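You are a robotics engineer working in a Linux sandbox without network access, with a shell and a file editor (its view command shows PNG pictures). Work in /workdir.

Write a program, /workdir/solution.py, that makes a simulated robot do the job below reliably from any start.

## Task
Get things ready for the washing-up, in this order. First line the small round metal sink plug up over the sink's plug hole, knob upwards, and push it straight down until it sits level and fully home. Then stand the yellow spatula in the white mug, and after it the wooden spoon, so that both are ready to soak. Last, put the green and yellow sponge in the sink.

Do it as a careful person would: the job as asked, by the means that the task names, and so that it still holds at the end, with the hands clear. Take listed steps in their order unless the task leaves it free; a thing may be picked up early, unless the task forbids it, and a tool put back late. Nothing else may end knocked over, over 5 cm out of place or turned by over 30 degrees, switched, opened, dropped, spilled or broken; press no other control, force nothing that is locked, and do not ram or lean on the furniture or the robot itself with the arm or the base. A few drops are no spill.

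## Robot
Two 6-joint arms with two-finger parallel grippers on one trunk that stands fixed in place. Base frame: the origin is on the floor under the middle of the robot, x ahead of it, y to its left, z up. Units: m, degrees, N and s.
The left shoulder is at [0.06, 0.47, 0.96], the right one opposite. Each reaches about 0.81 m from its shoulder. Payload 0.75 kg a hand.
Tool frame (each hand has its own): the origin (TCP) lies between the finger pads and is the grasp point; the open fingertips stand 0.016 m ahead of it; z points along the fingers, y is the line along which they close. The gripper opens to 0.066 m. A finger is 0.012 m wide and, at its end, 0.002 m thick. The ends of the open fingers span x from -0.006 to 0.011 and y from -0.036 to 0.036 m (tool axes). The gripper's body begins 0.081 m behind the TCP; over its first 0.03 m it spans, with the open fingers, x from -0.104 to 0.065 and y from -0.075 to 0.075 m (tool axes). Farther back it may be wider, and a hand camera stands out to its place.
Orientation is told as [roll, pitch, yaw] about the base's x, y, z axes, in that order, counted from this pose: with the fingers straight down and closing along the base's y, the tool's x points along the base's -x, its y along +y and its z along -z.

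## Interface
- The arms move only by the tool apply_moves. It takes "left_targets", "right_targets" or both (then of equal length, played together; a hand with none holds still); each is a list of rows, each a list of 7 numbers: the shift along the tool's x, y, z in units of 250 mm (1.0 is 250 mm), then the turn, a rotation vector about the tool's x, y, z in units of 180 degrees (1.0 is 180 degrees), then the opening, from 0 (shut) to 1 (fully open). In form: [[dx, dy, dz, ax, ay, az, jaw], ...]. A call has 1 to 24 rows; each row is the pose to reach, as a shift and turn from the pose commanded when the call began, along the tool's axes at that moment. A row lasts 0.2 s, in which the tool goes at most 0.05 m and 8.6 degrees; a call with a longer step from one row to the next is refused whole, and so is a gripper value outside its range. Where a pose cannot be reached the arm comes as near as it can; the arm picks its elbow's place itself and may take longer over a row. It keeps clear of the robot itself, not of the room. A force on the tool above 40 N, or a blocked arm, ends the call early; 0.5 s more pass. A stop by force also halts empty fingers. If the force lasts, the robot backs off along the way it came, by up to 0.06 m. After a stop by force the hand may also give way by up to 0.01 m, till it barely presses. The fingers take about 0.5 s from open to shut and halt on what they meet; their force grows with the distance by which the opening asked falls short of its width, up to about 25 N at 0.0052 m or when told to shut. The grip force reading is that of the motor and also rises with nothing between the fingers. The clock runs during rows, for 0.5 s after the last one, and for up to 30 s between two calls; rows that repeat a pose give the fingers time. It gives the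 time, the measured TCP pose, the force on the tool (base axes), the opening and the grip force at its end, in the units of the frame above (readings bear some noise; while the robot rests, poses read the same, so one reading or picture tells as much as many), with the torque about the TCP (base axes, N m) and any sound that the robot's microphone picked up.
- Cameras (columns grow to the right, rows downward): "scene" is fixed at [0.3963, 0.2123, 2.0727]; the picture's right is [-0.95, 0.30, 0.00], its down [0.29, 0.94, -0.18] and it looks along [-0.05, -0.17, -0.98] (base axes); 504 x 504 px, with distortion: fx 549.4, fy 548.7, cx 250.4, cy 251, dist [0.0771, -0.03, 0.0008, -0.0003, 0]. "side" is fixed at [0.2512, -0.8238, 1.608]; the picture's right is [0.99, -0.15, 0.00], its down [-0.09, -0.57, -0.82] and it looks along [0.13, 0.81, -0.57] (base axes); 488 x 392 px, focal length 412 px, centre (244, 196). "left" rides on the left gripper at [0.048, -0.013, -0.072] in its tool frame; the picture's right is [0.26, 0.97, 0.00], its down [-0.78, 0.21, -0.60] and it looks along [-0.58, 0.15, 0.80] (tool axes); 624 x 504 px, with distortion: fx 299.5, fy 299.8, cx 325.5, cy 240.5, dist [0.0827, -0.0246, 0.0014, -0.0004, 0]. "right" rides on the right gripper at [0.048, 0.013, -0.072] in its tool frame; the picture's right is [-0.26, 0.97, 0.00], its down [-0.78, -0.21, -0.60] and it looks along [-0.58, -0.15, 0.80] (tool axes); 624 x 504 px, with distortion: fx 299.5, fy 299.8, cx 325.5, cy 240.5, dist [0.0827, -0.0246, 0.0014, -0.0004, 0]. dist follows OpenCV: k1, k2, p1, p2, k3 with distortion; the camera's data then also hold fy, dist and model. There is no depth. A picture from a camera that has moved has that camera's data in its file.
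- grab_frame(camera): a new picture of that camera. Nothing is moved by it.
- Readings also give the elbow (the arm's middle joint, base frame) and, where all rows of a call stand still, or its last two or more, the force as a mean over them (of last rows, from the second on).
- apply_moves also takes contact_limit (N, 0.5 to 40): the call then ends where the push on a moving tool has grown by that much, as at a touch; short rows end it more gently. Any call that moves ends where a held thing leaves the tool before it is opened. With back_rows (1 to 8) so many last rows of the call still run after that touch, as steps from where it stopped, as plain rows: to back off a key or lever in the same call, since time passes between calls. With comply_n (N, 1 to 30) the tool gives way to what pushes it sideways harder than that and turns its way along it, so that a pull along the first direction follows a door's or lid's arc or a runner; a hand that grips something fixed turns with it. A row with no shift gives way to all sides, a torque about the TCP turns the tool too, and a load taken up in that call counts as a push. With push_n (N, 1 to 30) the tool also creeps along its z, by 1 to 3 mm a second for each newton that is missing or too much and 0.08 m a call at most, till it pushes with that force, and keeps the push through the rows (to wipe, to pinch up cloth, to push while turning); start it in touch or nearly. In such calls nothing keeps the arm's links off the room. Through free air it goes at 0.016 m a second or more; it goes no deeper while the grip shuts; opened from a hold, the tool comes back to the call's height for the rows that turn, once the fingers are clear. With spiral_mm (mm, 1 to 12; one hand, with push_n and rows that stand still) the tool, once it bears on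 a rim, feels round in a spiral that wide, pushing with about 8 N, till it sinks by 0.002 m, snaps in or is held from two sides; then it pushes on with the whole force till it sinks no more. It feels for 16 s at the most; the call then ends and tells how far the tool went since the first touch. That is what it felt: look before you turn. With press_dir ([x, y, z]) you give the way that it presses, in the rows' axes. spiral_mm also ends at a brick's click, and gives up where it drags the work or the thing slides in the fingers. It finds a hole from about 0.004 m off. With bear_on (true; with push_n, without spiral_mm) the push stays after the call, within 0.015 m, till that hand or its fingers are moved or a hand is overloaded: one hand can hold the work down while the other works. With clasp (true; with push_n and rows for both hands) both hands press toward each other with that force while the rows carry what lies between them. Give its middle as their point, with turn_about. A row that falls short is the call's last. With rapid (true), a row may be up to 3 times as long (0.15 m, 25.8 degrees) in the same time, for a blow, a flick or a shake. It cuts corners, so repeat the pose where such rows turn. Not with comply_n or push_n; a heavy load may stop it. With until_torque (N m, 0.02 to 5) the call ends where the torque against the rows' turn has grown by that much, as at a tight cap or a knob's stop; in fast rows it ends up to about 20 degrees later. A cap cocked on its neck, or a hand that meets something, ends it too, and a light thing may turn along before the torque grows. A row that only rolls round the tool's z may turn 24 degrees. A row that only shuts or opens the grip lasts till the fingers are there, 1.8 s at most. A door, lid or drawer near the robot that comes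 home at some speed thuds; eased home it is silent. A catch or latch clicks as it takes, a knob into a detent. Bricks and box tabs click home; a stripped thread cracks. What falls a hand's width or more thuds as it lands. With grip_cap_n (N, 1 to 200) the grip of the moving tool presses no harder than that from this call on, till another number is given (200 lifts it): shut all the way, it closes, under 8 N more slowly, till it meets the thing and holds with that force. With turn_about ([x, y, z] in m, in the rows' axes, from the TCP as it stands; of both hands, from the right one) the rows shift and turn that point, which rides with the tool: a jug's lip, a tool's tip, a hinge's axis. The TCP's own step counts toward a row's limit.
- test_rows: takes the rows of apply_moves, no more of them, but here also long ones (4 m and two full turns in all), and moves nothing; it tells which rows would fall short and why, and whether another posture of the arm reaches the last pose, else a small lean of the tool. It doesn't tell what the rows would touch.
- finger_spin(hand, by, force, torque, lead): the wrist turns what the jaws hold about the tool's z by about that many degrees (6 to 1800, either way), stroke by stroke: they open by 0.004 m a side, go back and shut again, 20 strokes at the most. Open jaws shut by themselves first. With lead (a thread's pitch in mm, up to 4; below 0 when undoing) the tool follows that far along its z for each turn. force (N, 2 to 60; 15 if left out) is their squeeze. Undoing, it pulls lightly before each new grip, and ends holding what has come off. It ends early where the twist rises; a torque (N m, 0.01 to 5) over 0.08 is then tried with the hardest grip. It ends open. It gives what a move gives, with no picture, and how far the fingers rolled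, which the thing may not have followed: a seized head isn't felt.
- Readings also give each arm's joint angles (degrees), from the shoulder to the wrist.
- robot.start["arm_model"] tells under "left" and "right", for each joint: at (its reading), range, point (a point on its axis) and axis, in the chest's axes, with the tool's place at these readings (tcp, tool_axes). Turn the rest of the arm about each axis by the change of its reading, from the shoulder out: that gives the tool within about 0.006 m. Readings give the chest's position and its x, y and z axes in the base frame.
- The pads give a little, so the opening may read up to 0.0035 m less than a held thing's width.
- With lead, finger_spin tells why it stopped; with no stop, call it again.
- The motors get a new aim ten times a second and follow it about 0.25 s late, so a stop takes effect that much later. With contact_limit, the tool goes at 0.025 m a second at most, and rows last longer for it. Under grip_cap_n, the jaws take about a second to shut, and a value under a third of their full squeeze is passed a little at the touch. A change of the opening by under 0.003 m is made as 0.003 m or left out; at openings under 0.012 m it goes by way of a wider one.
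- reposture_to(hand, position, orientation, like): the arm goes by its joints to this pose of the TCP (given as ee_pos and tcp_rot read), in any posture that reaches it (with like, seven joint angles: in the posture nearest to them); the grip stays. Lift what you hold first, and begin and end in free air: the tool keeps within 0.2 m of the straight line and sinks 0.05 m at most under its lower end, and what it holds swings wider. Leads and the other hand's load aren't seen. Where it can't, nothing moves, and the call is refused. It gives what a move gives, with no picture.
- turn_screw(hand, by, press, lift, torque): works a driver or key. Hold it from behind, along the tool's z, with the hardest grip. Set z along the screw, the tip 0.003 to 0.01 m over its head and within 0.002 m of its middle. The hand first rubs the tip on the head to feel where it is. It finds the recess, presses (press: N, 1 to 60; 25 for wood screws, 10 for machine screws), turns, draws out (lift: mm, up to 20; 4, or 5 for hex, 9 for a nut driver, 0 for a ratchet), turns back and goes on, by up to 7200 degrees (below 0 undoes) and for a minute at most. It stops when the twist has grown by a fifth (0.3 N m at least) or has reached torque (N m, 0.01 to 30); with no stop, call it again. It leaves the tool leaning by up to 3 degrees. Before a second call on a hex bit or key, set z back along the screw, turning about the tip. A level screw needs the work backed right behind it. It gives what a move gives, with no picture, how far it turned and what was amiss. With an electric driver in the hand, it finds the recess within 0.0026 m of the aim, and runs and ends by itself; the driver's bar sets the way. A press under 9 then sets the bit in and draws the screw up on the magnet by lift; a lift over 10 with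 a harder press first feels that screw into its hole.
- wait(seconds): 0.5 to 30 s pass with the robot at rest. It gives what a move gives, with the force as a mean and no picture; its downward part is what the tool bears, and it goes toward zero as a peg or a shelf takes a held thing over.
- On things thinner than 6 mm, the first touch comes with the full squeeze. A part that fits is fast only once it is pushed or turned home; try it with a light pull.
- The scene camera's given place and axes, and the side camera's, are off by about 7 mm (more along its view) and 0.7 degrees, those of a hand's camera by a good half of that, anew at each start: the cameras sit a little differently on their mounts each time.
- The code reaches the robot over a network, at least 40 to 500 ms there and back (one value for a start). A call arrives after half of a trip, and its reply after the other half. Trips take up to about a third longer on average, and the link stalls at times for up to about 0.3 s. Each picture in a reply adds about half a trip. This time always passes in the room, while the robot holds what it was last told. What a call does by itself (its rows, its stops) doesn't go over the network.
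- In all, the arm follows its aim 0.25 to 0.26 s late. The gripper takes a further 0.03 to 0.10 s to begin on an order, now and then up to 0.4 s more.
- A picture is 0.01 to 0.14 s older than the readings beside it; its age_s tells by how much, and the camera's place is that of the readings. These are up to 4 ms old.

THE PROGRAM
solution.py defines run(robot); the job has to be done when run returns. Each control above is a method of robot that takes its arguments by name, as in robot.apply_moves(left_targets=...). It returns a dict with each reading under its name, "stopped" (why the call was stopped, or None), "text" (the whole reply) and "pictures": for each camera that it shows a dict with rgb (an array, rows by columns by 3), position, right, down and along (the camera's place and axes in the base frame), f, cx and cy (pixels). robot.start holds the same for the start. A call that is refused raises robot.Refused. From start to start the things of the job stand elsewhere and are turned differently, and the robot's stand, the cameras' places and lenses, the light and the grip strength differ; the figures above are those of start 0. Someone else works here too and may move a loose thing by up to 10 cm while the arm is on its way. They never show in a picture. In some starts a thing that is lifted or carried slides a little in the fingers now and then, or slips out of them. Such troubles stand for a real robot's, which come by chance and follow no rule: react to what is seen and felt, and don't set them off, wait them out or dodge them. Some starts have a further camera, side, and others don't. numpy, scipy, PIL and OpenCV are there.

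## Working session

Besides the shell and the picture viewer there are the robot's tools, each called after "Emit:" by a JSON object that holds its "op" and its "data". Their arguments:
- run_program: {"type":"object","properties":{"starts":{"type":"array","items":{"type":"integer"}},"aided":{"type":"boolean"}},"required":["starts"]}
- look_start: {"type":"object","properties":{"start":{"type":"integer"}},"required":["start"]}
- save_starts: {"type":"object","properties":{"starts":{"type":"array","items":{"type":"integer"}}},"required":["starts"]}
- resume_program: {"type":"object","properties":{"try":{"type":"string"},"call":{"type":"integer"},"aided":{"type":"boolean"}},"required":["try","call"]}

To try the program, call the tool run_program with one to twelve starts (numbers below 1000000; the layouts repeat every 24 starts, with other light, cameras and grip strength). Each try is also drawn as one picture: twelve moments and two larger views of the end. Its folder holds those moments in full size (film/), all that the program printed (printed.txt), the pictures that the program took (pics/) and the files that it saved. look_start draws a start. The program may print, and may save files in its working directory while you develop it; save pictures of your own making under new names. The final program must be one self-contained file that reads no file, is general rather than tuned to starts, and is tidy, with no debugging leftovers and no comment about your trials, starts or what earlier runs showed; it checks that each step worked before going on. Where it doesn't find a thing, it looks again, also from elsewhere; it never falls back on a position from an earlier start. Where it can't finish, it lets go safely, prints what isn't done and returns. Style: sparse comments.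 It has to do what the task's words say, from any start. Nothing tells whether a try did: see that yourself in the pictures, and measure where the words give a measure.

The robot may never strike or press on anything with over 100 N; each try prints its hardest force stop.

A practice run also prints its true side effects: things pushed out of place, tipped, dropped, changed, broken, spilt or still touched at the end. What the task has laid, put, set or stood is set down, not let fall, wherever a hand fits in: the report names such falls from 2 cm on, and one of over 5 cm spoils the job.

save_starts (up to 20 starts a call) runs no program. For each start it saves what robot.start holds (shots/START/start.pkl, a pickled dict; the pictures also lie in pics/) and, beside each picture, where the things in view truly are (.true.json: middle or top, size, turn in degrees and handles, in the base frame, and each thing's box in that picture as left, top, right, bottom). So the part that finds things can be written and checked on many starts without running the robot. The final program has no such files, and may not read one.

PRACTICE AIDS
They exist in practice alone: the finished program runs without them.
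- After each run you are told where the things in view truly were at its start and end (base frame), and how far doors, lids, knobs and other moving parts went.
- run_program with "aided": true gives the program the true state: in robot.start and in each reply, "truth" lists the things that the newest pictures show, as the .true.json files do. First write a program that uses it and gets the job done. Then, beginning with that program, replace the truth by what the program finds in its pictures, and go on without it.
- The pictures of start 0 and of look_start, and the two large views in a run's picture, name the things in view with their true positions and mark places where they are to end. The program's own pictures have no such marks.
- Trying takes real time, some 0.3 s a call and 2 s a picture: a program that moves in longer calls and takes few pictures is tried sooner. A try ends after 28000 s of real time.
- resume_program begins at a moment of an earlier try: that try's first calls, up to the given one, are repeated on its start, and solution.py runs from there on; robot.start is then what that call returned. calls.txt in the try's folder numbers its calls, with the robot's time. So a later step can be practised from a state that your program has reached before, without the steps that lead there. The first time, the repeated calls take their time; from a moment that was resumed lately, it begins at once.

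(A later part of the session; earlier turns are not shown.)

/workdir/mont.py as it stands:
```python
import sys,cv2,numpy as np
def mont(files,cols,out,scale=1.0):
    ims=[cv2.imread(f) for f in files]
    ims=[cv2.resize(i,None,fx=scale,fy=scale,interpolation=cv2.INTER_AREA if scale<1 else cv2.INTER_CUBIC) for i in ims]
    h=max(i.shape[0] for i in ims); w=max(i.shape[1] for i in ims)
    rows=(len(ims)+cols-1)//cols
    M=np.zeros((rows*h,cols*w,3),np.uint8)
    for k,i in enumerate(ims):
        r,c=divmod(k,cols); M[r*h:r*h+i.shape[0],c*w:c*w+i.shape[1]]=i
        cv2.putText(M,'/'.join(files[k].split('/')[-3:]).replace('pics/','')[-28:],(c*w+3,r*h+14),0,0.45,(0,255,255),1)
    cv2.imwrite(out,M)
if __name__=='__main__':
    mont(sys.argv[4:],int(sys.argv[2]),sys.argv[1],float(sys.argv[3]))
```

View /workdir/v/m1.png

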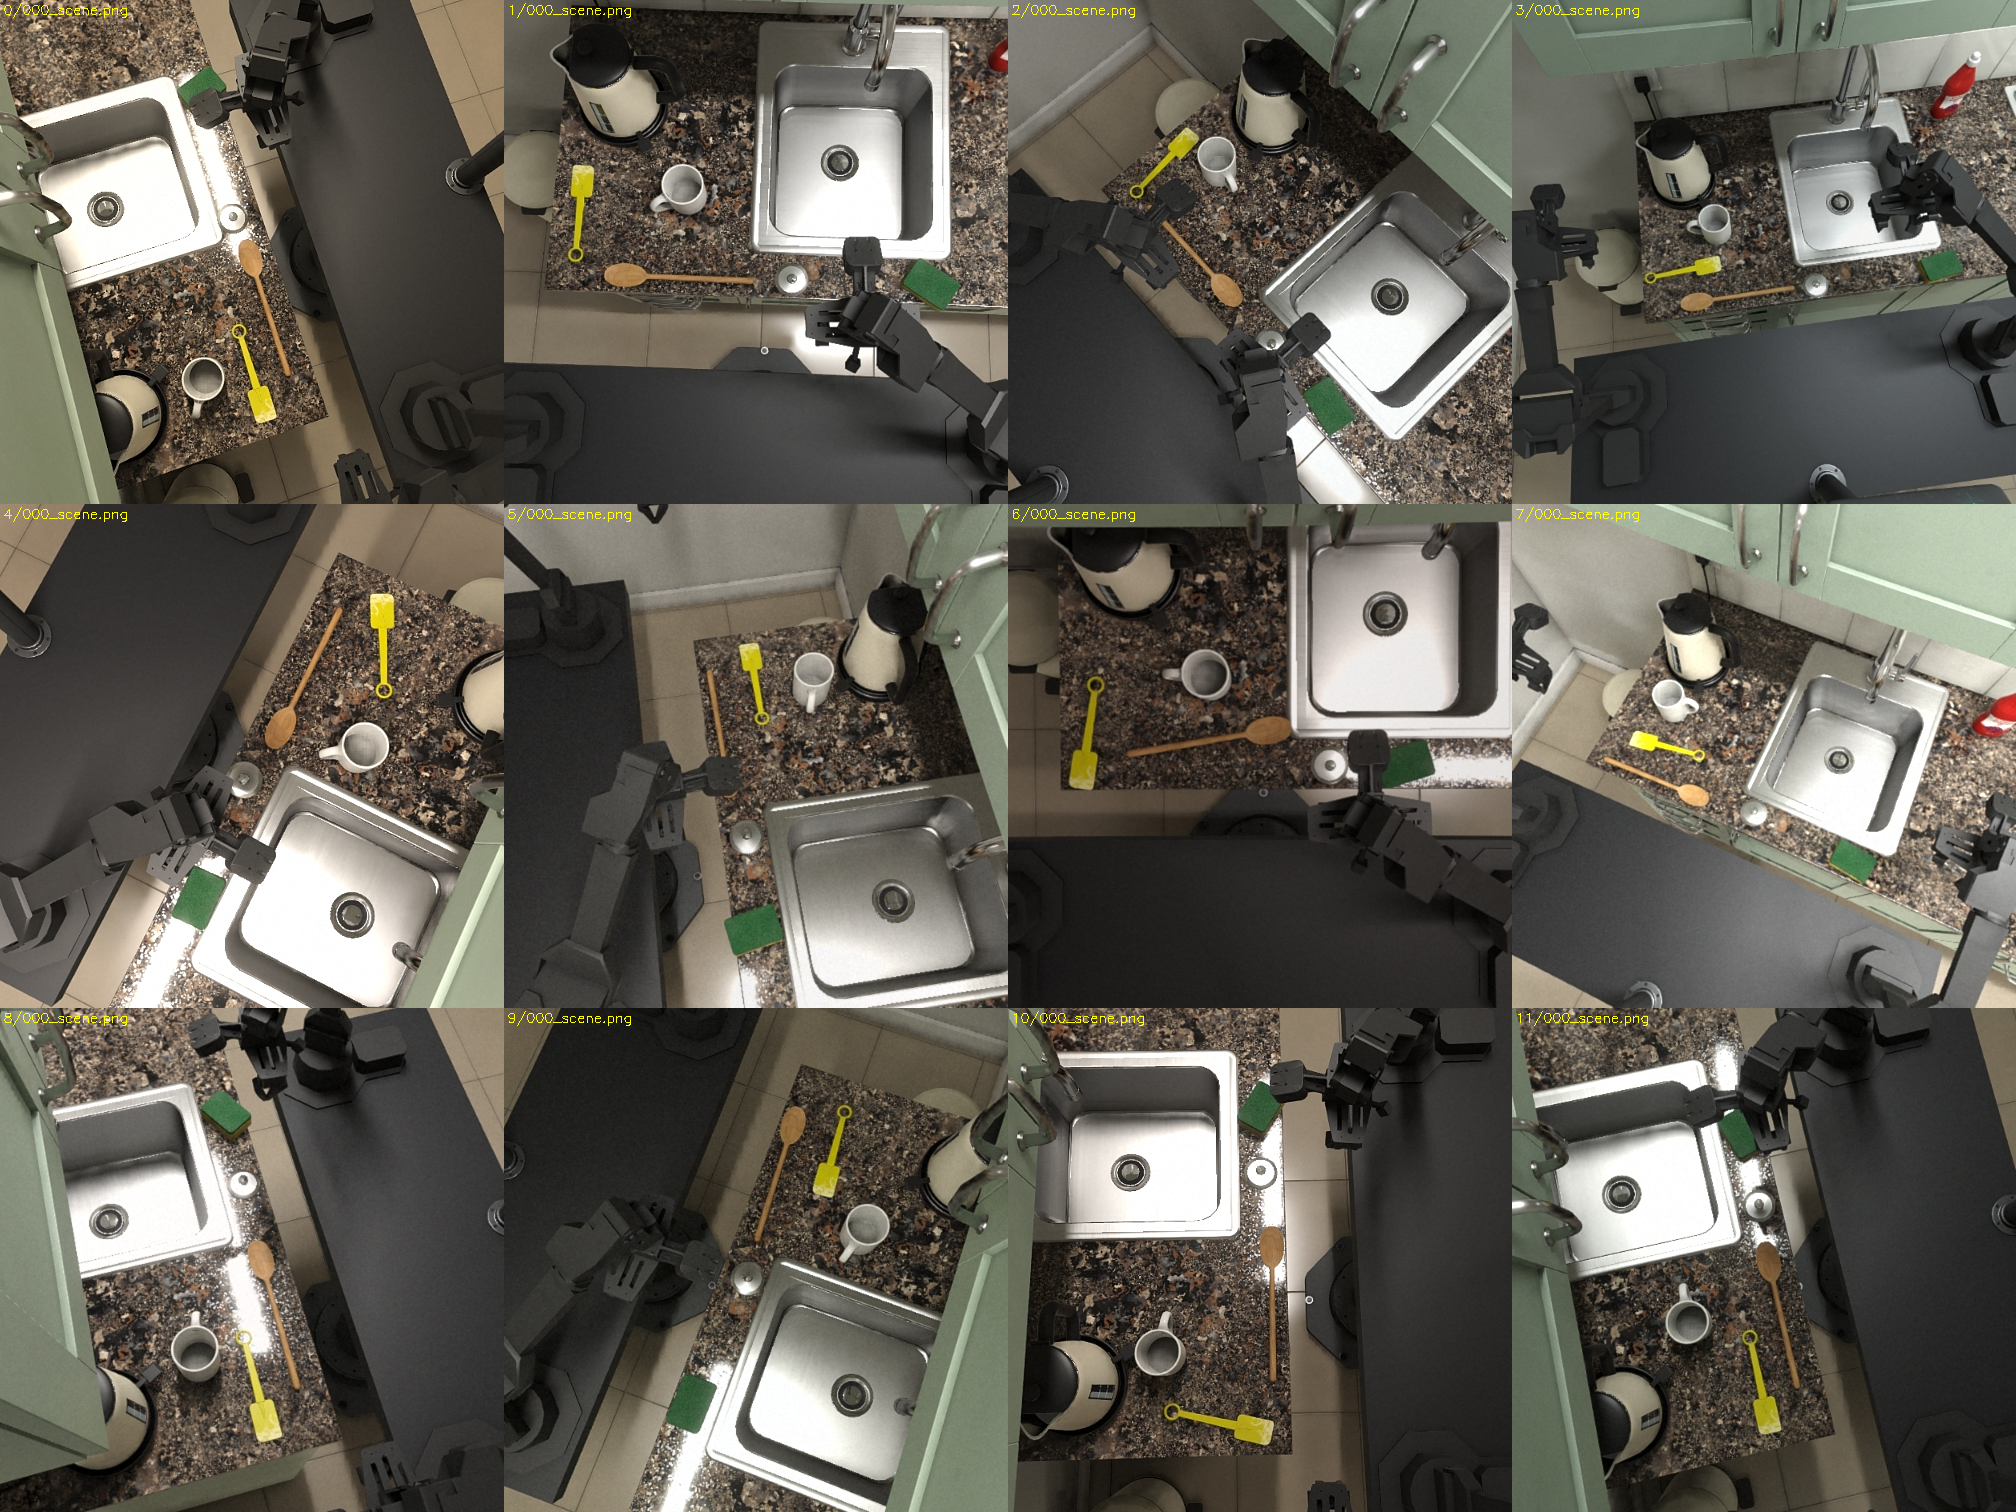

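```bash
cd /workdir; python3 mont.py v/m2.png 4 1 $(for i in 12 13 14 15 16 17 18 19 20 21 22 23; do echo shots/$i/pics/000_scene.png; done);  python3 mont.py v/m3.png 4 1 $(for i in 1 2 3 4 5 7 13 15 ; do echo shots/$i/pics/000_side.png; done) $(for i in 2 3 4 16; do echo shots/$i/pics/000_right.png; done)
```

```text
(no output)
```

View /workdir/v/m2.png

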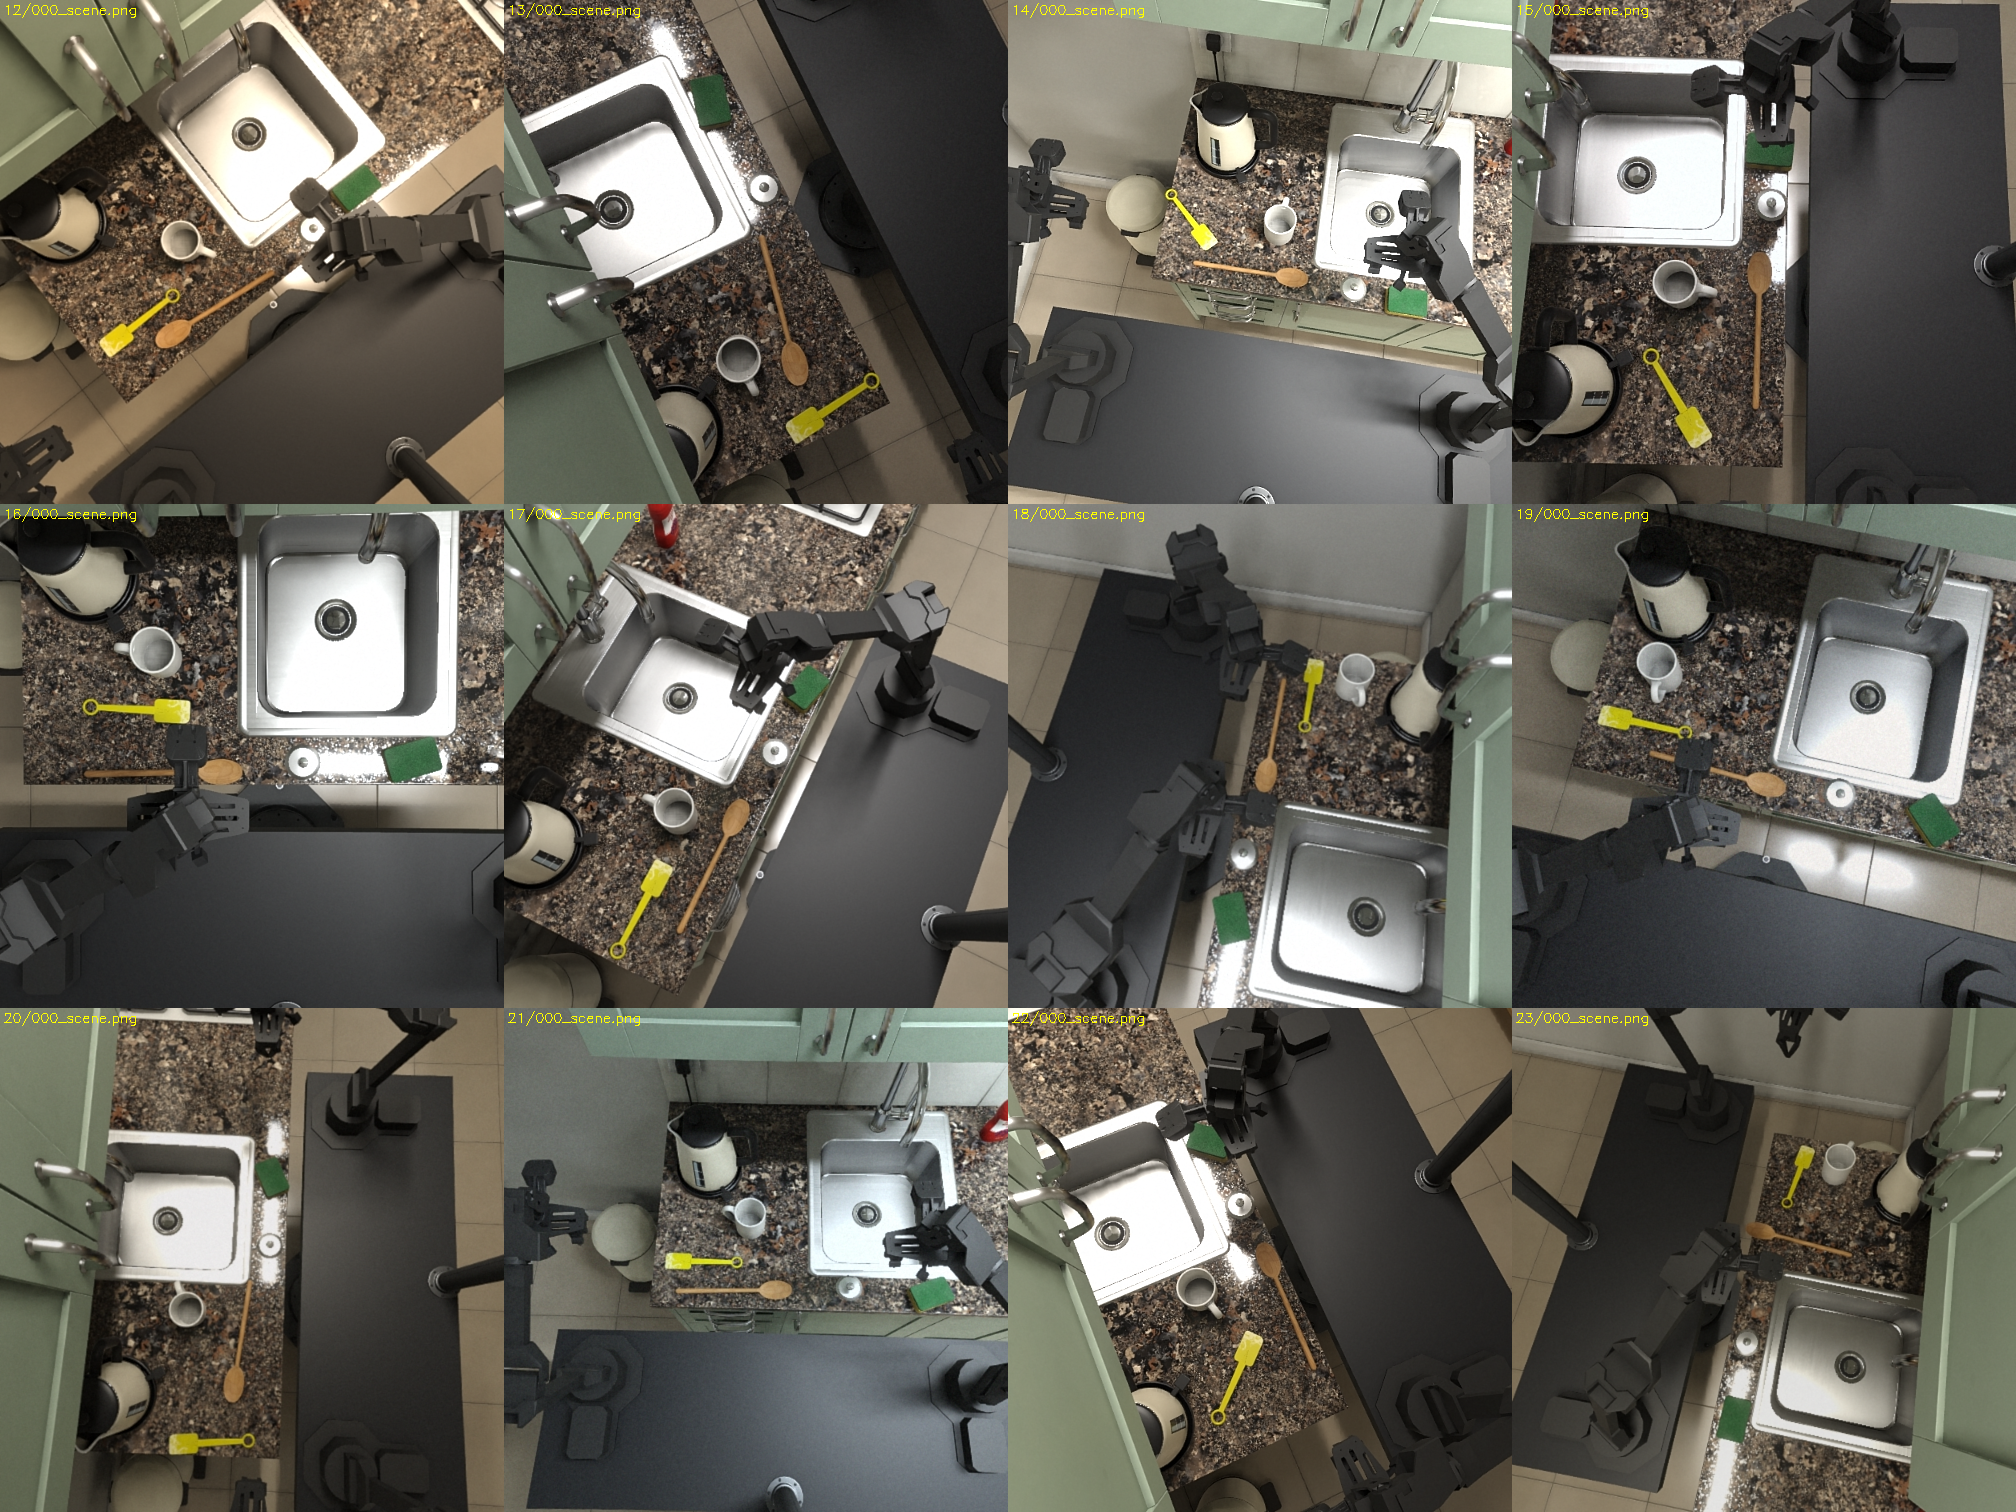

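View /workdir/v/m3.png

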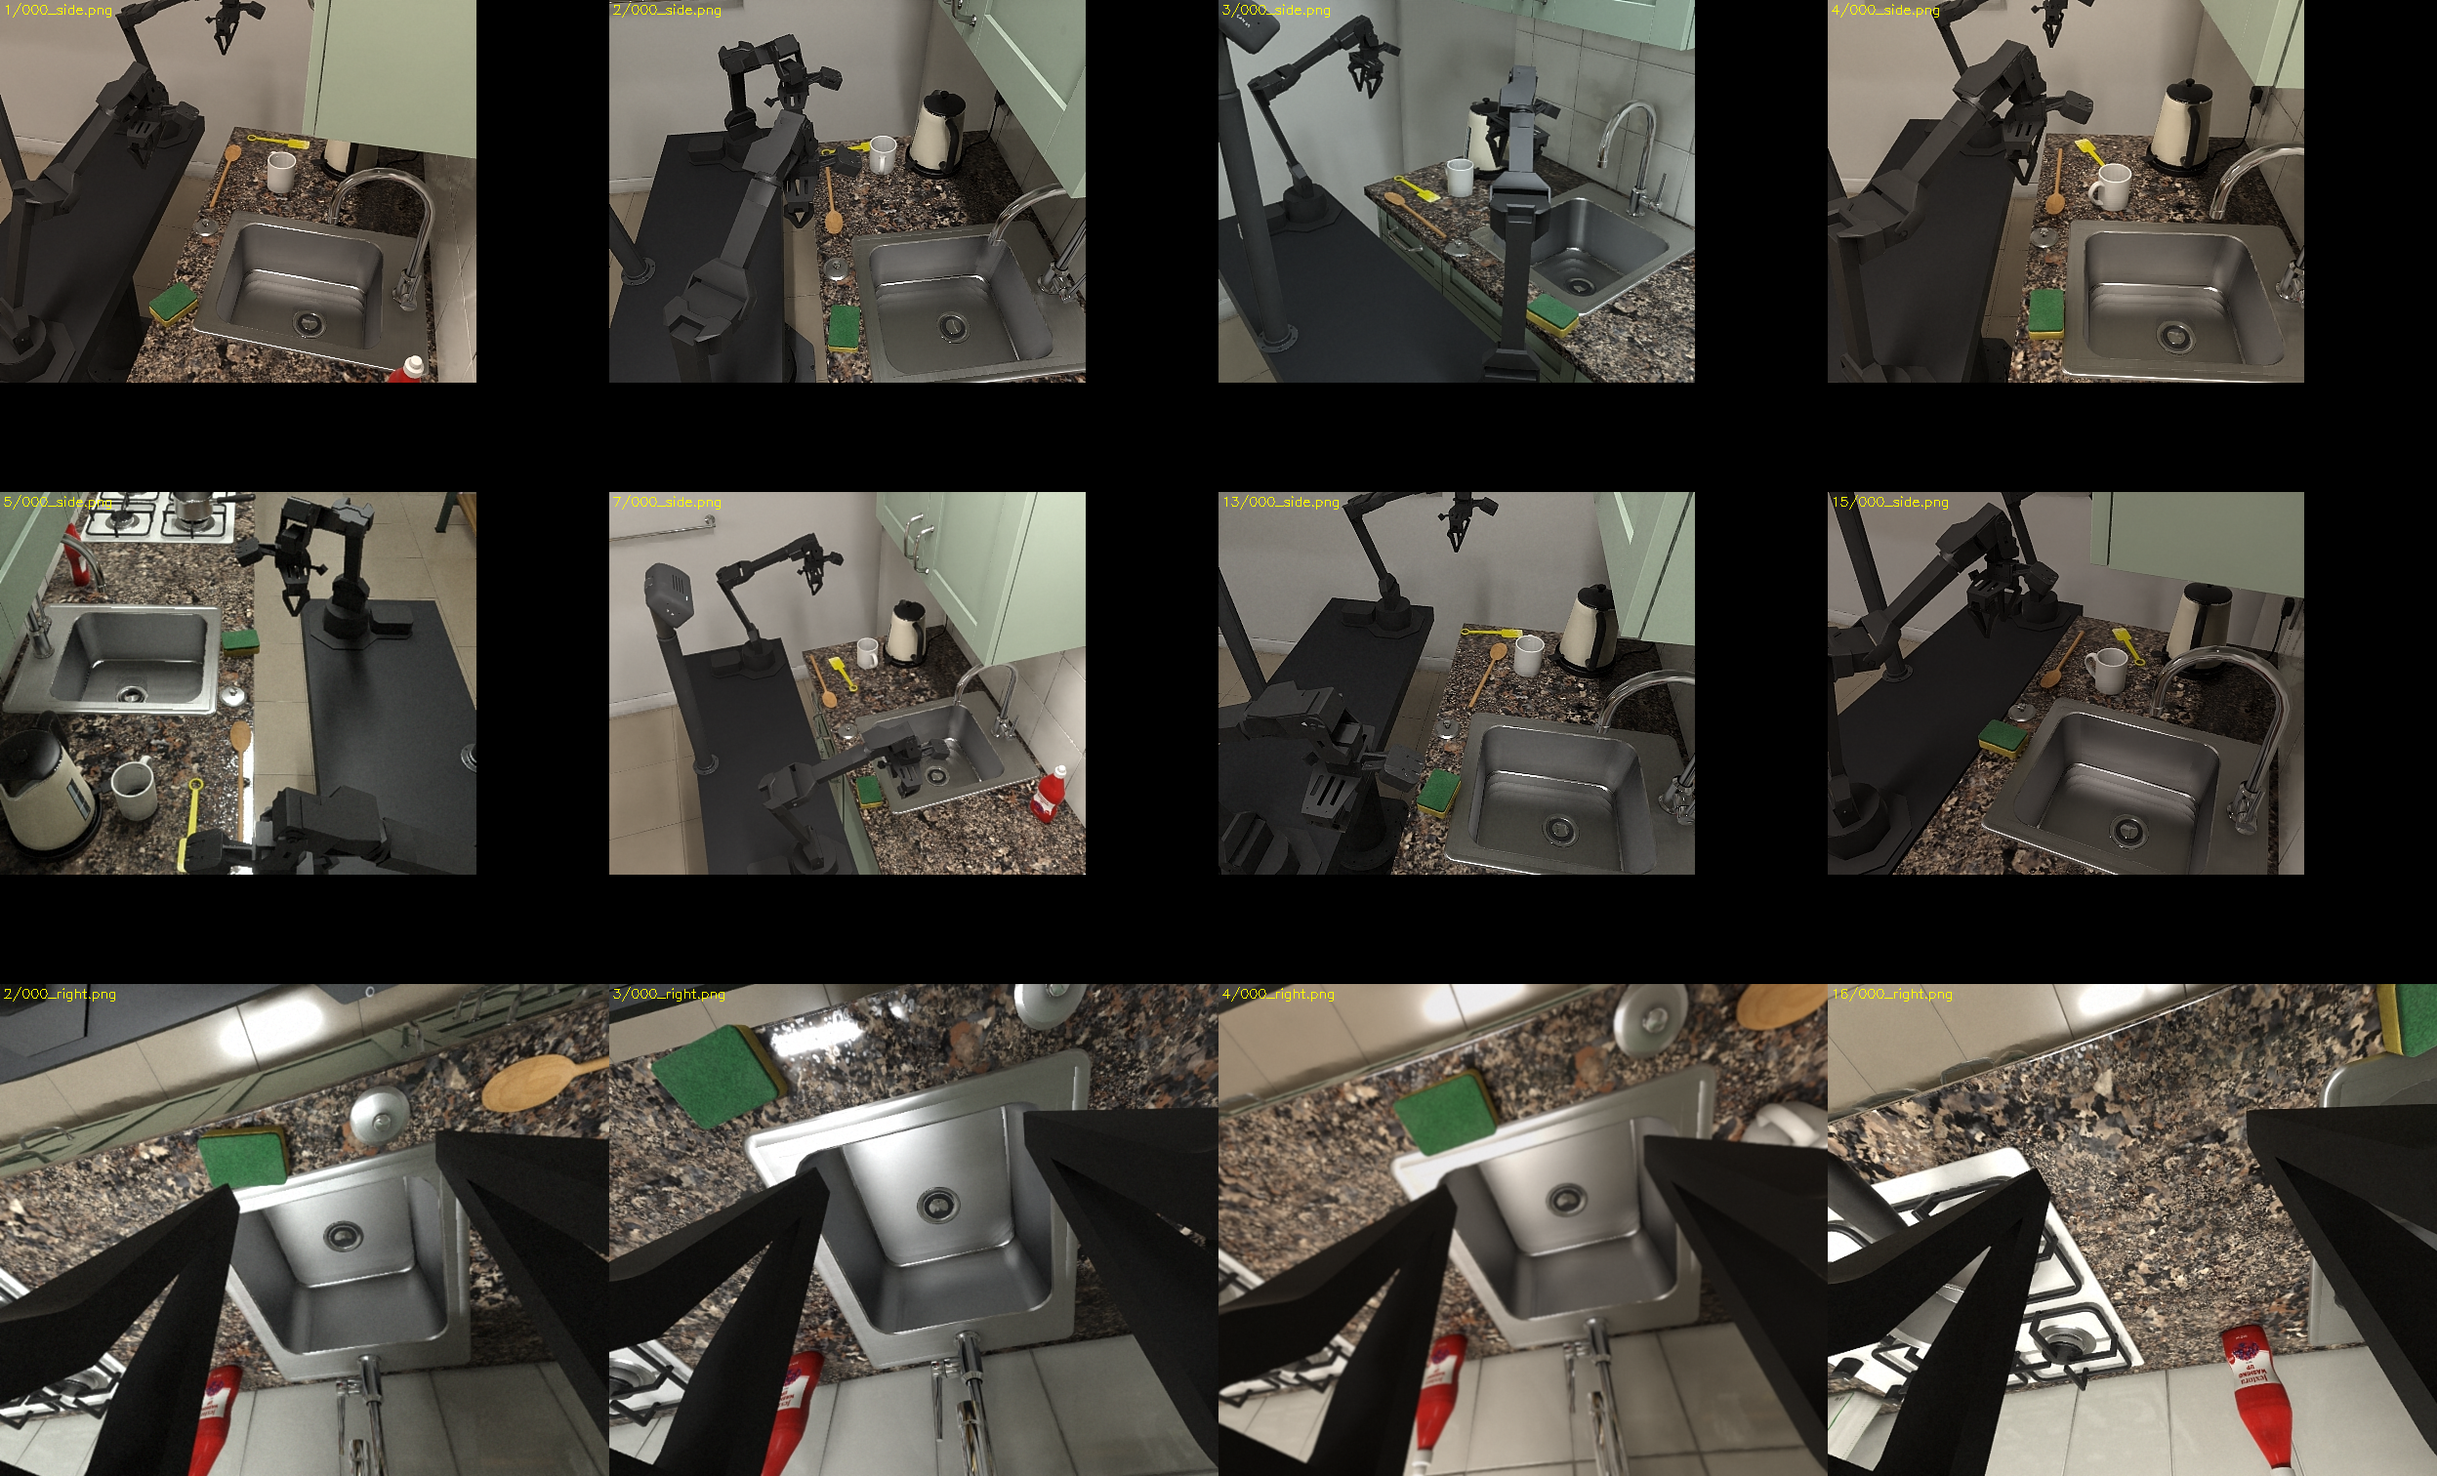

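```bash
mkdir -p /workdir/src && cd /workdir && cat > src/base0.py <<'E'
import numpy as np, cv2, pickle, time
from scipy.spatial.transform import Rotation as Rot
R0 = np.diag([-1.0, 1.0, -1.0])
def rv(v): return Rot.from_rotvec(v).as_matrix()
def logr(R): return Rot.from_matrix(R).as_rotvec()
def pose_of(r, h):
    return np.array(r[h+'_ee_pos'], float), Rot.from_euler('xyz', r[h+'_tcp_rot'], degrees=True).as_matrix() @ R0
def ori(yaw, tilt=0):
    return Rot.from_euler('z', yaw, degrees=True).as_matrix() @ Rot.from_euler('y', -tilt, degrees=True).as_matrix() @ R0
class X:
    def __init__(s, robot):
        s.robot=robot; s.r=robot.start; s.jaw={'left':1,'right':1}; s.log=[]
    def call(s, name, **k):
        t=time.time()
        r=getattr(s.robot,name)(**k)
        if 'left_ee_pos' in r: s.r=r
        s.last=r
        return r
    def go(s,h,p,R,jaw=None,step=0.04,verbose=True,**k):
        if jaw is not None: s.jaw[h]=jaw
        p0,Q=pose_of(s.r,h)
        d=Q.T@(np.array(p)-p0); w=logr(Q.T@R)
        n=int(max(1,np.ceil(np.linalg.norm(d)/step),np.ceil(np.degrees(np.linalg.norm(w))/8)))
        if n>24:
            f=23/n
            s.go(h,p0+f*(np.array(p)-p0),Q@rv(f*w),step=step,verbose=False,**k)
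            return s.go(h,p,R,step=step,**k)
        rows=[[*(d*i/n/0.25),*(w*i/n/np.pi),s.jaw[h]] for i in range(1,n+1)]
        r=s.call('apply_moves',**{h+'_targets':[[float(x) for x in q] for q in rows]},**k)
        p1,Q1=pose_of(r,h)
        if verbose: print('go',h,'t',r['time'],'err',np.round((p1-p)*1000,1),np.round(np.degrees(logr(Q1@R.T)),1),'F',r[h+'_contact_force'],'q',r[h+'_joint angles'],r['stopped'],list(r.get('pictures',{})))
        return r
    def snap(s,c,tag=''):
        r=s.robot.grab_frame(camera=c)
        s.log.append(dict(tag=tag,cam=c,pic=r['pictures'][c],r={k:v for k,v in s.r.items() if k!='pictures'},truth=r.get('truth')))
        return r
    def save(s): pickle.dump(s.log,open('log.pkl','wb'))
E
cat > src/exp1.py <<'E'
def run(robot):
    import os; print(os.getcwd(), os.path.exists('/workdir/src/base0.py'))
    x=X(robot)
    T={t['name']:t for t in robot.start['truth']}
    pl=np.array(T['plug']['centre']); ho=np.array(T['kitchen sink plug hole']['top'])
    r=x.snap('scene','scene'); print(r.keys()); print(r['text'])
    for dz,yaw,tilt in [(0.15,0,0),(0.08,0,0),(0.04,0,0),(0.08,40,25),(0.04,40,25),(0.06,-40,0),(0.06,100,0)]:
        r=x.go('right',pl+[0,0,dz],ori(yaw,tilt)); x.go('right',pl+[0,0,dz],ori(yaw,tilt)); x.snap('right',f'plug {dz} {yaw} {tilt}')
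    print(r['text'])
    x.go('right',pl+[0.05,0,0.1],ori(25,25))
    for d in [(-0.15,-0.03,0.25),(-0.08,-0.02,0.16),(-0.02,-0.0,0.1),(0,0,0.06)]:
        x.go('right',ho+d,ori(25,25)); x.go('right',ho+d,ori(25,25)); x.snap('right',f'hole {d}')
    x.snap('side','inhole'); x.snap('scene','inhole')
    x.go('right',ho+[-0.15,-0.03,0.28],ori(25,25))
    x.go('right',[0.3,-0.45,1.1],ori(0,0))
    sp=np.array(T['spatula']['centre']); so=np.array(T['wooden spoon']['centre']); mu=np.array(T['mug']['centre'])
    for nm,P,yaw,tilt in [('spat',sp+[0,0,0.15],0,0),('spat',sp+[-0.03,0,0.12],90,20),('spoon',so+[0,0.03,0.12],0,0),('spoon',so+[0,0.03,0.1],-90,25),('spoon',so+[0,0.03,0.04],-90,25),('mug',mu+[-0.12,0,0.15],-20,0)]:
        x.go('left',P,ori(yaw,tilt)); x.go('left',P,ori(yaw,tilt)); x.snap('left',f'{nm} {yaw} {tilt}')
    x.save()
E
cat src/base0.py src/exp1.py > solution.py
```

```text
(no output)
```

Emit:
{"op": "run_program", "data": {"starts": [0], "aided": true}}

```text
start 0: the program ran to its end; ended at 60 s after 57 calls; force stops 0; side effects: none; picture: runs/003_start0/film.png
truly, at the start (base frame, m): plug middle [0.339, -0.052, 0.925], turned 3.0 degrees; kitchen sink plug hole top [0.623, -0.21, 0.74], turned -90.0 degrees; spatula middle [0.4, 0.268, 0.913], turned -90.0 degrees; mug middle [0.5, 0.264, 0.957], turned 60.0 degrees; wooden spoon middle [0.33, 0.15, 0.918], turned -90.0 degrees; sponge middle [0.318, -0.344, 0.927]; sink bowl inside top [0.593, -0.21, 0.74], turned -90.0 degrees; kettle lid middle [0.671, 0.265, 1.125], turned to -0.0 degrees (shut 0.0, open 82.0); kettle switch middle [0.573, 0.213, 0.948], turned to 0.0 degrees (shut 0.0, open 14.0)
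truly, at the end (base frame, m): plug middle [0.339, -0.052, 0.925], turned 3.0 degrees; kitchen sink plug hole top [0.623, -0.21, 0.74], turned -90.0 degrees; spatula middle [0.4, 0.268, 0.913], turned -90.0 degrees; mug middle [0.5, 0.264, 0.957], turned 60.0 degrees; wooden spoon middle [0.33, 0.15, 0.918], turned -90.0 degrees; sponge middle [0.318, -0.344, 0.927]; sink bowl inside top [0.593, -0.21, 0.74], turned -90.0 degrees; kettle switch middle [0.573, 0.213, 0.948], turned to 0.0 degrees (shut 0.0, open 14.0); kettle lid middle [0.671, 0.265, 1.125], turned to -0.0 degrees (shut 0.0, open 82.0); kettle middle [0.67, 0.237, 1.024], turned -90.0 degrees; kettle base middle [0.67, 0.268, 0.921], turned -90.0 degrees; top kitchen unit drawer middle [0.528, 0.207, 0.79], slid to 0.0 (shut 0.0, open 0.475); milk pan middle [0.414, -0.832, 1.007], turned 160.0 degrees
truly, parts that move: kettle lid turns from 0 (shut) to 82 (open) degrees: -0 at the start, -0 to -0 on the way, -0 at the end; kettle switch turns from 0 (shut) to 14 (open) degrees: 0 at the start, 0 to 0 on the way, 0 at the end; top kitchen unit drawer slides from 0 (shut) to 475 (open) mm: 0 at the start, 0 to 0 on the way, 0 at the end; tap spout turns from 0 (shut) to 60 (open) degrees: 0 at the start, 0 to 0 on the way, 0 at the end; tap lever turns from 0 (shut) to 40 (open) degrees: 0 at the start, 0 to 0 on the way, 0 at the end; second kitchen unit drawer slides from 0 (shut) to 475 (open) mm: 0 at the start, 0 to 0 on the way, 0 at the end
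go right t 28.0 err [-5.1  0.5  9.2] [ 0.1 -0.4 -0.2] F [-14.7, -7.9, -0.1] q [27.1, 23.7, 0.0, 90.1, -1.7, 40.9, 3.3] None []
go right t 28.8 err [ 0.7 -1.3  0.1] [ 0.1 -0.4  0.4] F [-17.2, -6.2, 0.8] q [26.5, 25.2, 0.0, 89.6, -0.9, 39.9, 1.7] None []
go right t 30.3 err [-0.2 -1.4 -1.3] [-0.2 -0.1 -0.2] F [-19.6, -9.1, 1.8] q [25.6, 41.7, 0.0, 72.7, -0.7, 40.6, 1.2] None []
go right t 31.1 err [1.  0.2 0. ] [ 0.2  0.1 -0.1] F [-20.3, -9.0, 1.1] q [25.6, 41.9, 0.0, 72.1, -0.3, 41.1, 0.9] None []
go right t 32.6 err [-0.2  1.1  0.9] [-0.1  0.2  0.2] F [-17.6, -7.3, 3.5] q [24.8, 49.2, 0.0, 66.3, 0.3, 39.9, -0.7] None []
go right t 33.5 err [1.2 1.8 1.6] [ 0.2 -0.1 -0. ] F [-3.4, -1.5, 4.0] q [24.8, 49.2, 0.0, 66.2, 0.3, 39.4, -0.4] None []
go right t 36.1 err [  4.4   0.7 -10.4] [-0.2  0.5 -0.2] F [15.1, 8.4, 2.3] q [29.8, 7.8, 0.0, 93.2, -2.6, 54.6, 6.0] None []
go right t 38.3 err [-1.1 -2.5  2.8] [ 0.5 -0.4  0.4] F [7.9, 1.0, 1.7] q [3.8, -22.4, 0.0, 104.2, 0.5, 97.7, 3.4] None []
go left t 40.4 err [-2.2  2.9 -0.5] [ 0.5  0.3 -0.2] F [-12.8, 8.9, -7.8] q [30.6, 6.7, 0.0, 81.2, -0.2, 92.7, 30.3] None []
go left t 41.2 err [ 1.3  0.  -1. ] [ 0.3 -0.1  0.2] F [-14.3, 9.2, -7.9] q [30.8, 7.3, 0.0, 80.5, -0.3, 92.3, 31.0] None []
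go left t 44.5 err [ 0.7 -1.6  0.3] [-0.3 -0.1 -0.4] F [-11.6, 11.5, -7.0] q [41.2, 10.3, 0.0, 84.1, -15.0, 98.3, 130.2] None []
go left t 45.3 err [-0.1 -1.1  0.6] [ 0.  -0.1  0.1] F [-7.5, 7.5, -4.6] q [41.2, 10.4, 0.0, 84.0, -15.1, 98.7, 130.7] None []
go left t 48.5 err [ 1.8  2.6 -7.6] [1.2 0.3 0.9] F [-6.2, 7.3, -7.5] q [46.9, 7.8, 0.0, 85.8, -0.5, 87.5, 47.7] None []
go left t 49.3 err [ 0.8 -1.9 -3.4] [ 0.1  0.3 -0.4] F [-4.0, 5.2, -9.1] q [47.1, 7.8, 0.0, 85.0, 0.2, 87.5, 46.6] None []
go left t 52.6 err [ 1.2 -3.4  5.8] [-0.7 -0.5  0.1] F [9.4, -9.2, 2.8] q [37.5, -2.7, 0.0, 103.9, 22.1, 63.8, -59.8] None []
go left t 53.4 err [-0.9 -0.8  2.1] [-0.2 -0.1 -0.5] F [8.1, -8.0, 3.2] q [37.4, -2.7, 0.0, 104.6, 22.2, 64.0, -60.5] None []
go left t 54.6 err [-0.5  2.8  7.3] [-0.3 -0.8 -0. ] F [1.8, -2.2, 5.9] q [37.0, -0.4, 0.0, 112.8, 24.5, 53.7, -65.4] None []
go left t 55.6 err [ 0.   0.7 -1.6] [-0.2  0.1  0.2] F [0.0, -0.1, 5.4] q [37.1, 0.9, 0.0, 113.1, 25.2, 53.0, -65.8] None []
go left t 58.4 err [-1.6 -1.7 -5.8] [-0.   0.4 -0.5] F [-13.5, 7.3, -10.6] q [33.0, 5.0, 0.0, 76.0, 0.3, 99.5, 12.5] None []
go left t 59.3 err [-0.8 -0.5  0.8] [0.1 0.4 0.2] F [-14.4, 7.7, -11.3] q [32.9, 5.2, 0.0, 74.4, 0.1, 100.8, 13.0] None []
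```

```bash
cd /workdir; ls runs/003_start0 runs/003_start0/pics; head -c 4500 runs/003_start0/printed.txt; head -5 runs/003_start0/calls.txt
```

```text
runs/003_start0:
calls.txt
film
film.png
log.pkl
pics
printed.txt
solution.py

runs/003_start0/pics:
000_left.json
000_left.png
000_right.json
000_right.png
000_scene.json
000_scene.png
000_side.json
000_side.png
001_scene.json
001_scene.png
004_right.json
004_right.png
007_right.json
007_right.png
011_right.json
011_right.png
014_right.json
014_right.png
018_right.json
018_right.png
021_right.json
021_right.png
025_right.json
025_right.png
030_right.json
030_right.png
033_right.json
033_right.png
037_right.json
037_right.png
040_right.json
040_right.png
041_side.json
041_side.png
042_scene.json
042_scene.png
048_left.json
048_left.png
051_left.json
051_left.png
055_left.json
055_left.png
059_left.json
059_left.png
062_left.json
062_left.png
066_left.json
066_left.png
/workdir/runs/003_start0 True
dict_keys(['stopped', 'text', 'taken', 'truth', 'pictures'])
taken
go right t 1.8 err [-2.6 -3.3  2.9] [-0.2  0.1  0.2] F [-15.6, -22.1, -14.0] q [56.3, 33.9, 0.0, 36.2, 0.0, 110.1, 56.1] None []
go right t 2.6 err [1.2 2.3 0. ] [ 0.3 -0.3  0. ] F [-17.4, -26.0, -16.0] q [56.3, 35.6, 0.0, 33.7, 0.0, 110.3, 56.3] None []
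go right t 3.9 err [  2.1   3.6 -16.6] [-1.5  1.1  0. ] F [16.9, 25.4, 5.7] q [56.2, 33.0, 0.0, 55.3, 0.2, 93.6, 56.2] None []
go right t 4.7 err [-0.2 -0.6 -0.6] [ 0.3 -0.1  0. ] F [17.0, 21.5, 6.8] q [56.2, 29.9, 0.0, 57.4, 0.2, 92.4, 56.2] None []
go right t 5.7 err [ 0.   0.2 10.6] [ 0.7 -0.4  0. ] F [8.0, 12.9, 5.4] q [56.2, 29.7, 0.0, 63.3, 0.1, 86.2, 56.2] None []
go right t 6.5 err [-0.2 -0.1  3.1] [ 0.8 -0.4  0. ] F [6.2, 9.9, 5.3] q [56.3, 29.7, 0.0, 64.8, 0.1, 84.7, 56.2] None []
go right t 8.7 err [  1.5   0.6 -11.4] [-1.4  0.8 -0.6] F [11.2, 18.0, 3.0] q [59.5, 14.9, 0.0, 86.2, -10.0, 57.2, 23.8] None []
go right t 9.5 err [-0.2 -0.5 -0. ] [-0.1 -0.2  0.3] F [9.7, 17.3, 3.6] q [59.5, 13.1, 0.0, 87.0, -9.8, 56.5, 22.8] None []
go right t 10.8 err [-0.5  0.5 17.9] [ 1.8 -1.1  0.4] F [1.1, 3.2, 6.4] q [59.5, 13.1, 0.0, 92.0, -10.5, 49.6, 24.3] None []
go right t 11.7 err [-1.2 -0.4  0.8] [ 0.2  0.  -0. ] F [0.7, 1.6, 5.8] q [59.6, 14.8, 0.0, 92.2, -10.5, 49.7, 24.8] None []
go right t 14.7 err [-1.2 -1.3 -4.9] [-1.1  0.1  0.5] F [-13.2, -18.9, -7.4] q [56.5, 30.6, 0.0, 60.9, -0.4, 89.4, 95.9] None []
go right t 15.6 err [ 0.2 -1.4 -4.6] [-0.6  0.7 -0.3] F [-8.0, -11.1, -4.2] q [56.1, 30.8, 0.0, 60.6, 0.2, 89.5, 96.4] None []
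go right t 20.0 err [ 1.5  1.7 -2.3] [ 0.1  0.  -0.7] F [3.1, 5.5, 1.6] q [56.2, 30.8, 0.0, 60.1, 0.1, 89.0, -43.1] None []
go right t 20.8 err [ 1.3  1.4 -2.3] [0.1 0.  0. ] F [7.1, 10.1, 1.7] q [56.2, 30.7, 0.0, 60.2, 0.1, 89.1, -43.9] None []
time: 20.0
left_ee_pos: [0.3006, 0.4707, 1.1865]
left_tcp_rot: [-0.1, 0.6, 0.0]
left_contact_force: [-0.5, 0.2, -0.1]
left_ft_torque: [0.08, -0.1, 0.06]
left_width: 0.0659
left_grip_force: 0.2
left_joint angles: [-0.3, -17.1, 0.0, 83.1, 0.1, 114.6, -0.2]
left_elbow: [0.0289, 0.4701, 1.2637]
right_ee_pos: [0.3405, -0.0503, 0.9827]
right_tcp_rot: [0.0, -0.1, 99.3]
right_contact_force: [3.1, 5.5, 1.6]
right_ft_torque: [-0.32, 0.07, -0.02]
right_width: 0.0659
right_grip_force: 0.0
right_joint angles: [56.2, 30.8, 0.0, 60.1, 0.1, 89.0, -43.1]
right_elbow: [0.1738, -0.3, 1.187]
right joints allow a turn about the tool's z of: [210.0, -130.0]
chest position: [-0.0001, 0.0001, 0.96]
chest axes: [[1.0, 0.0, 0.0], [0.0, 1.0, 0.0], [0.0, 0.0, 1.0]]
go right t 23.9 err [-1.  -0.6 -6.4] [-0.7  0.8  0.4] F [12.3, 18.5, 4.2] q [56.4, 20.5, 0.0, 73.2, -13.4, 66.2, 34.2] None []
go right t 25.7 err [1.2 2.3 2.2] [0.9 0.1 0.2] F [15.7, 10.3, 1.9] q [29.9, 7.7, 0.0, 97.0, -1.7, 50.0, 5.6] None []
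go right t 26.5 err [ 1.5 -0.8  1.3] [ 0.6  0.  -0.2] F [15.6, 9.1, 0.7] q [29.7, 7.6, 0.0, 97.3, -2.1, 49.9, 6.0] None []
go right t 28.0 err [-5.1  0.5  9.2] [ 0.1 -0.4 -0.2] F [-14.7, -7.9, -0.1] q [27.1, 23.7, 0.0, 90.1, -1.7, 40.9, 3.3] None []
go right t 28.8 err [ 0.7 -1.3  0.1] [ 0.1 -0.4  0.4] F [-17.2, -6.2, 0.8] q [26.5, 25.2, 0.0, 89.6, -0.9, 39.9, 1.7] None []
go right t 30.3 err [-0.2 -1.4 -1.3] [-0.2 -0.1 -0.2] F [-19.6, -9.1, 1.8] q [25.6, 41.7, 0.0, 72.7, -0.7, 40.6, 1.2] None []
go right t 31.1 err [1.  0.2 0. ] [ 0.2  0.1 -0.1] F [-20.3, -9.0, 1.1] q [25.6, 41.9, 0.0, 72.1, -0.3, 41.1, 0.9] None []
go right t 32.6 err [-0.2  1.1  0.9] [-0.1  0.2  0.2] F [-17.6, -7.3, 3.5] q [24.8, 49.2, 0.0, 66.3, 0.3, 39.9, -0.7] None []
go right t 33.5 err [1.2 1.8 1.6] [ 0.2 -0.1 -0. ] F [-3.4, -1.5, 4.0] q [24.8, 49.2, 0.0, 66.2, 0.3, 39.4, -0.4] None []
go right t 36.1 err [  4.4   0.7 -10.4] [-0.2  0.5 -0.2] F [15.1, 8.4, 2.3] q [29.8, 7.8, 0.0, 93.2, -2.6, 54.6, 6.0] None []
go right t 38.3 err [-1.1 -2.5  2.8] [ 0.5 -0.4  0.4] F [7.9, 1.0, 1.7] q [3.8, -22.4, 0.0, 104.2, 0.5, 97.7, 3.4] None []
go left t 40.4 err [-2.2  2.9 -0.5] [ 0.5  0.3 -0.2] F [-12.8, 8.9, -7.8] q [30.6, 6.7, 0.0, 81.2, -0.2, 92.7, 30.3] None []
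go left t 41.2 err [ 1.3  0.  -1. ] [ 0.3 -0.1  0.2] F [-14.3, 9.2, -7.9] q [30.8, 7.3, 0.0, 80.5, -0.3, 92.3, 31.0] None []
go left t 44.5 err [ 0.7 -1.6  0.3] [-0.3 -0.1 -0.4] F [-11.6, 11.5, -7.0] q [41.2, 10.3, 0.0, 84.1, -15.0, 98.3, 130.2] None []
go left t 45.3 err [-0.1 -1.1  0.6] [ 0.  -0.1  0.1] F [-7.5, 7.5, -4.6] q [41.2, 10.4, 0.0, 84.0, -15.1, 98.7, 130.7] None []
go left t 48.5 err [ 1.8  1 0.1 s grab_frame
2 1.8 s apply_moves
3 2.6 s apply_moves
4 2.8 s grab_frame
5 3.9 s apply_moves
```

```bash
cd /workdir; P=runs/003_start0/pics; python3 mont.py v/a.png 3 1 $P/007_right.png $P/011_right.png $P/018_right.png $P/030_right.png $P/037_right.png $P/040_right.png $P/041_side.png $P/051_left.png $P/059_left.png
```

```text
(no output)
```

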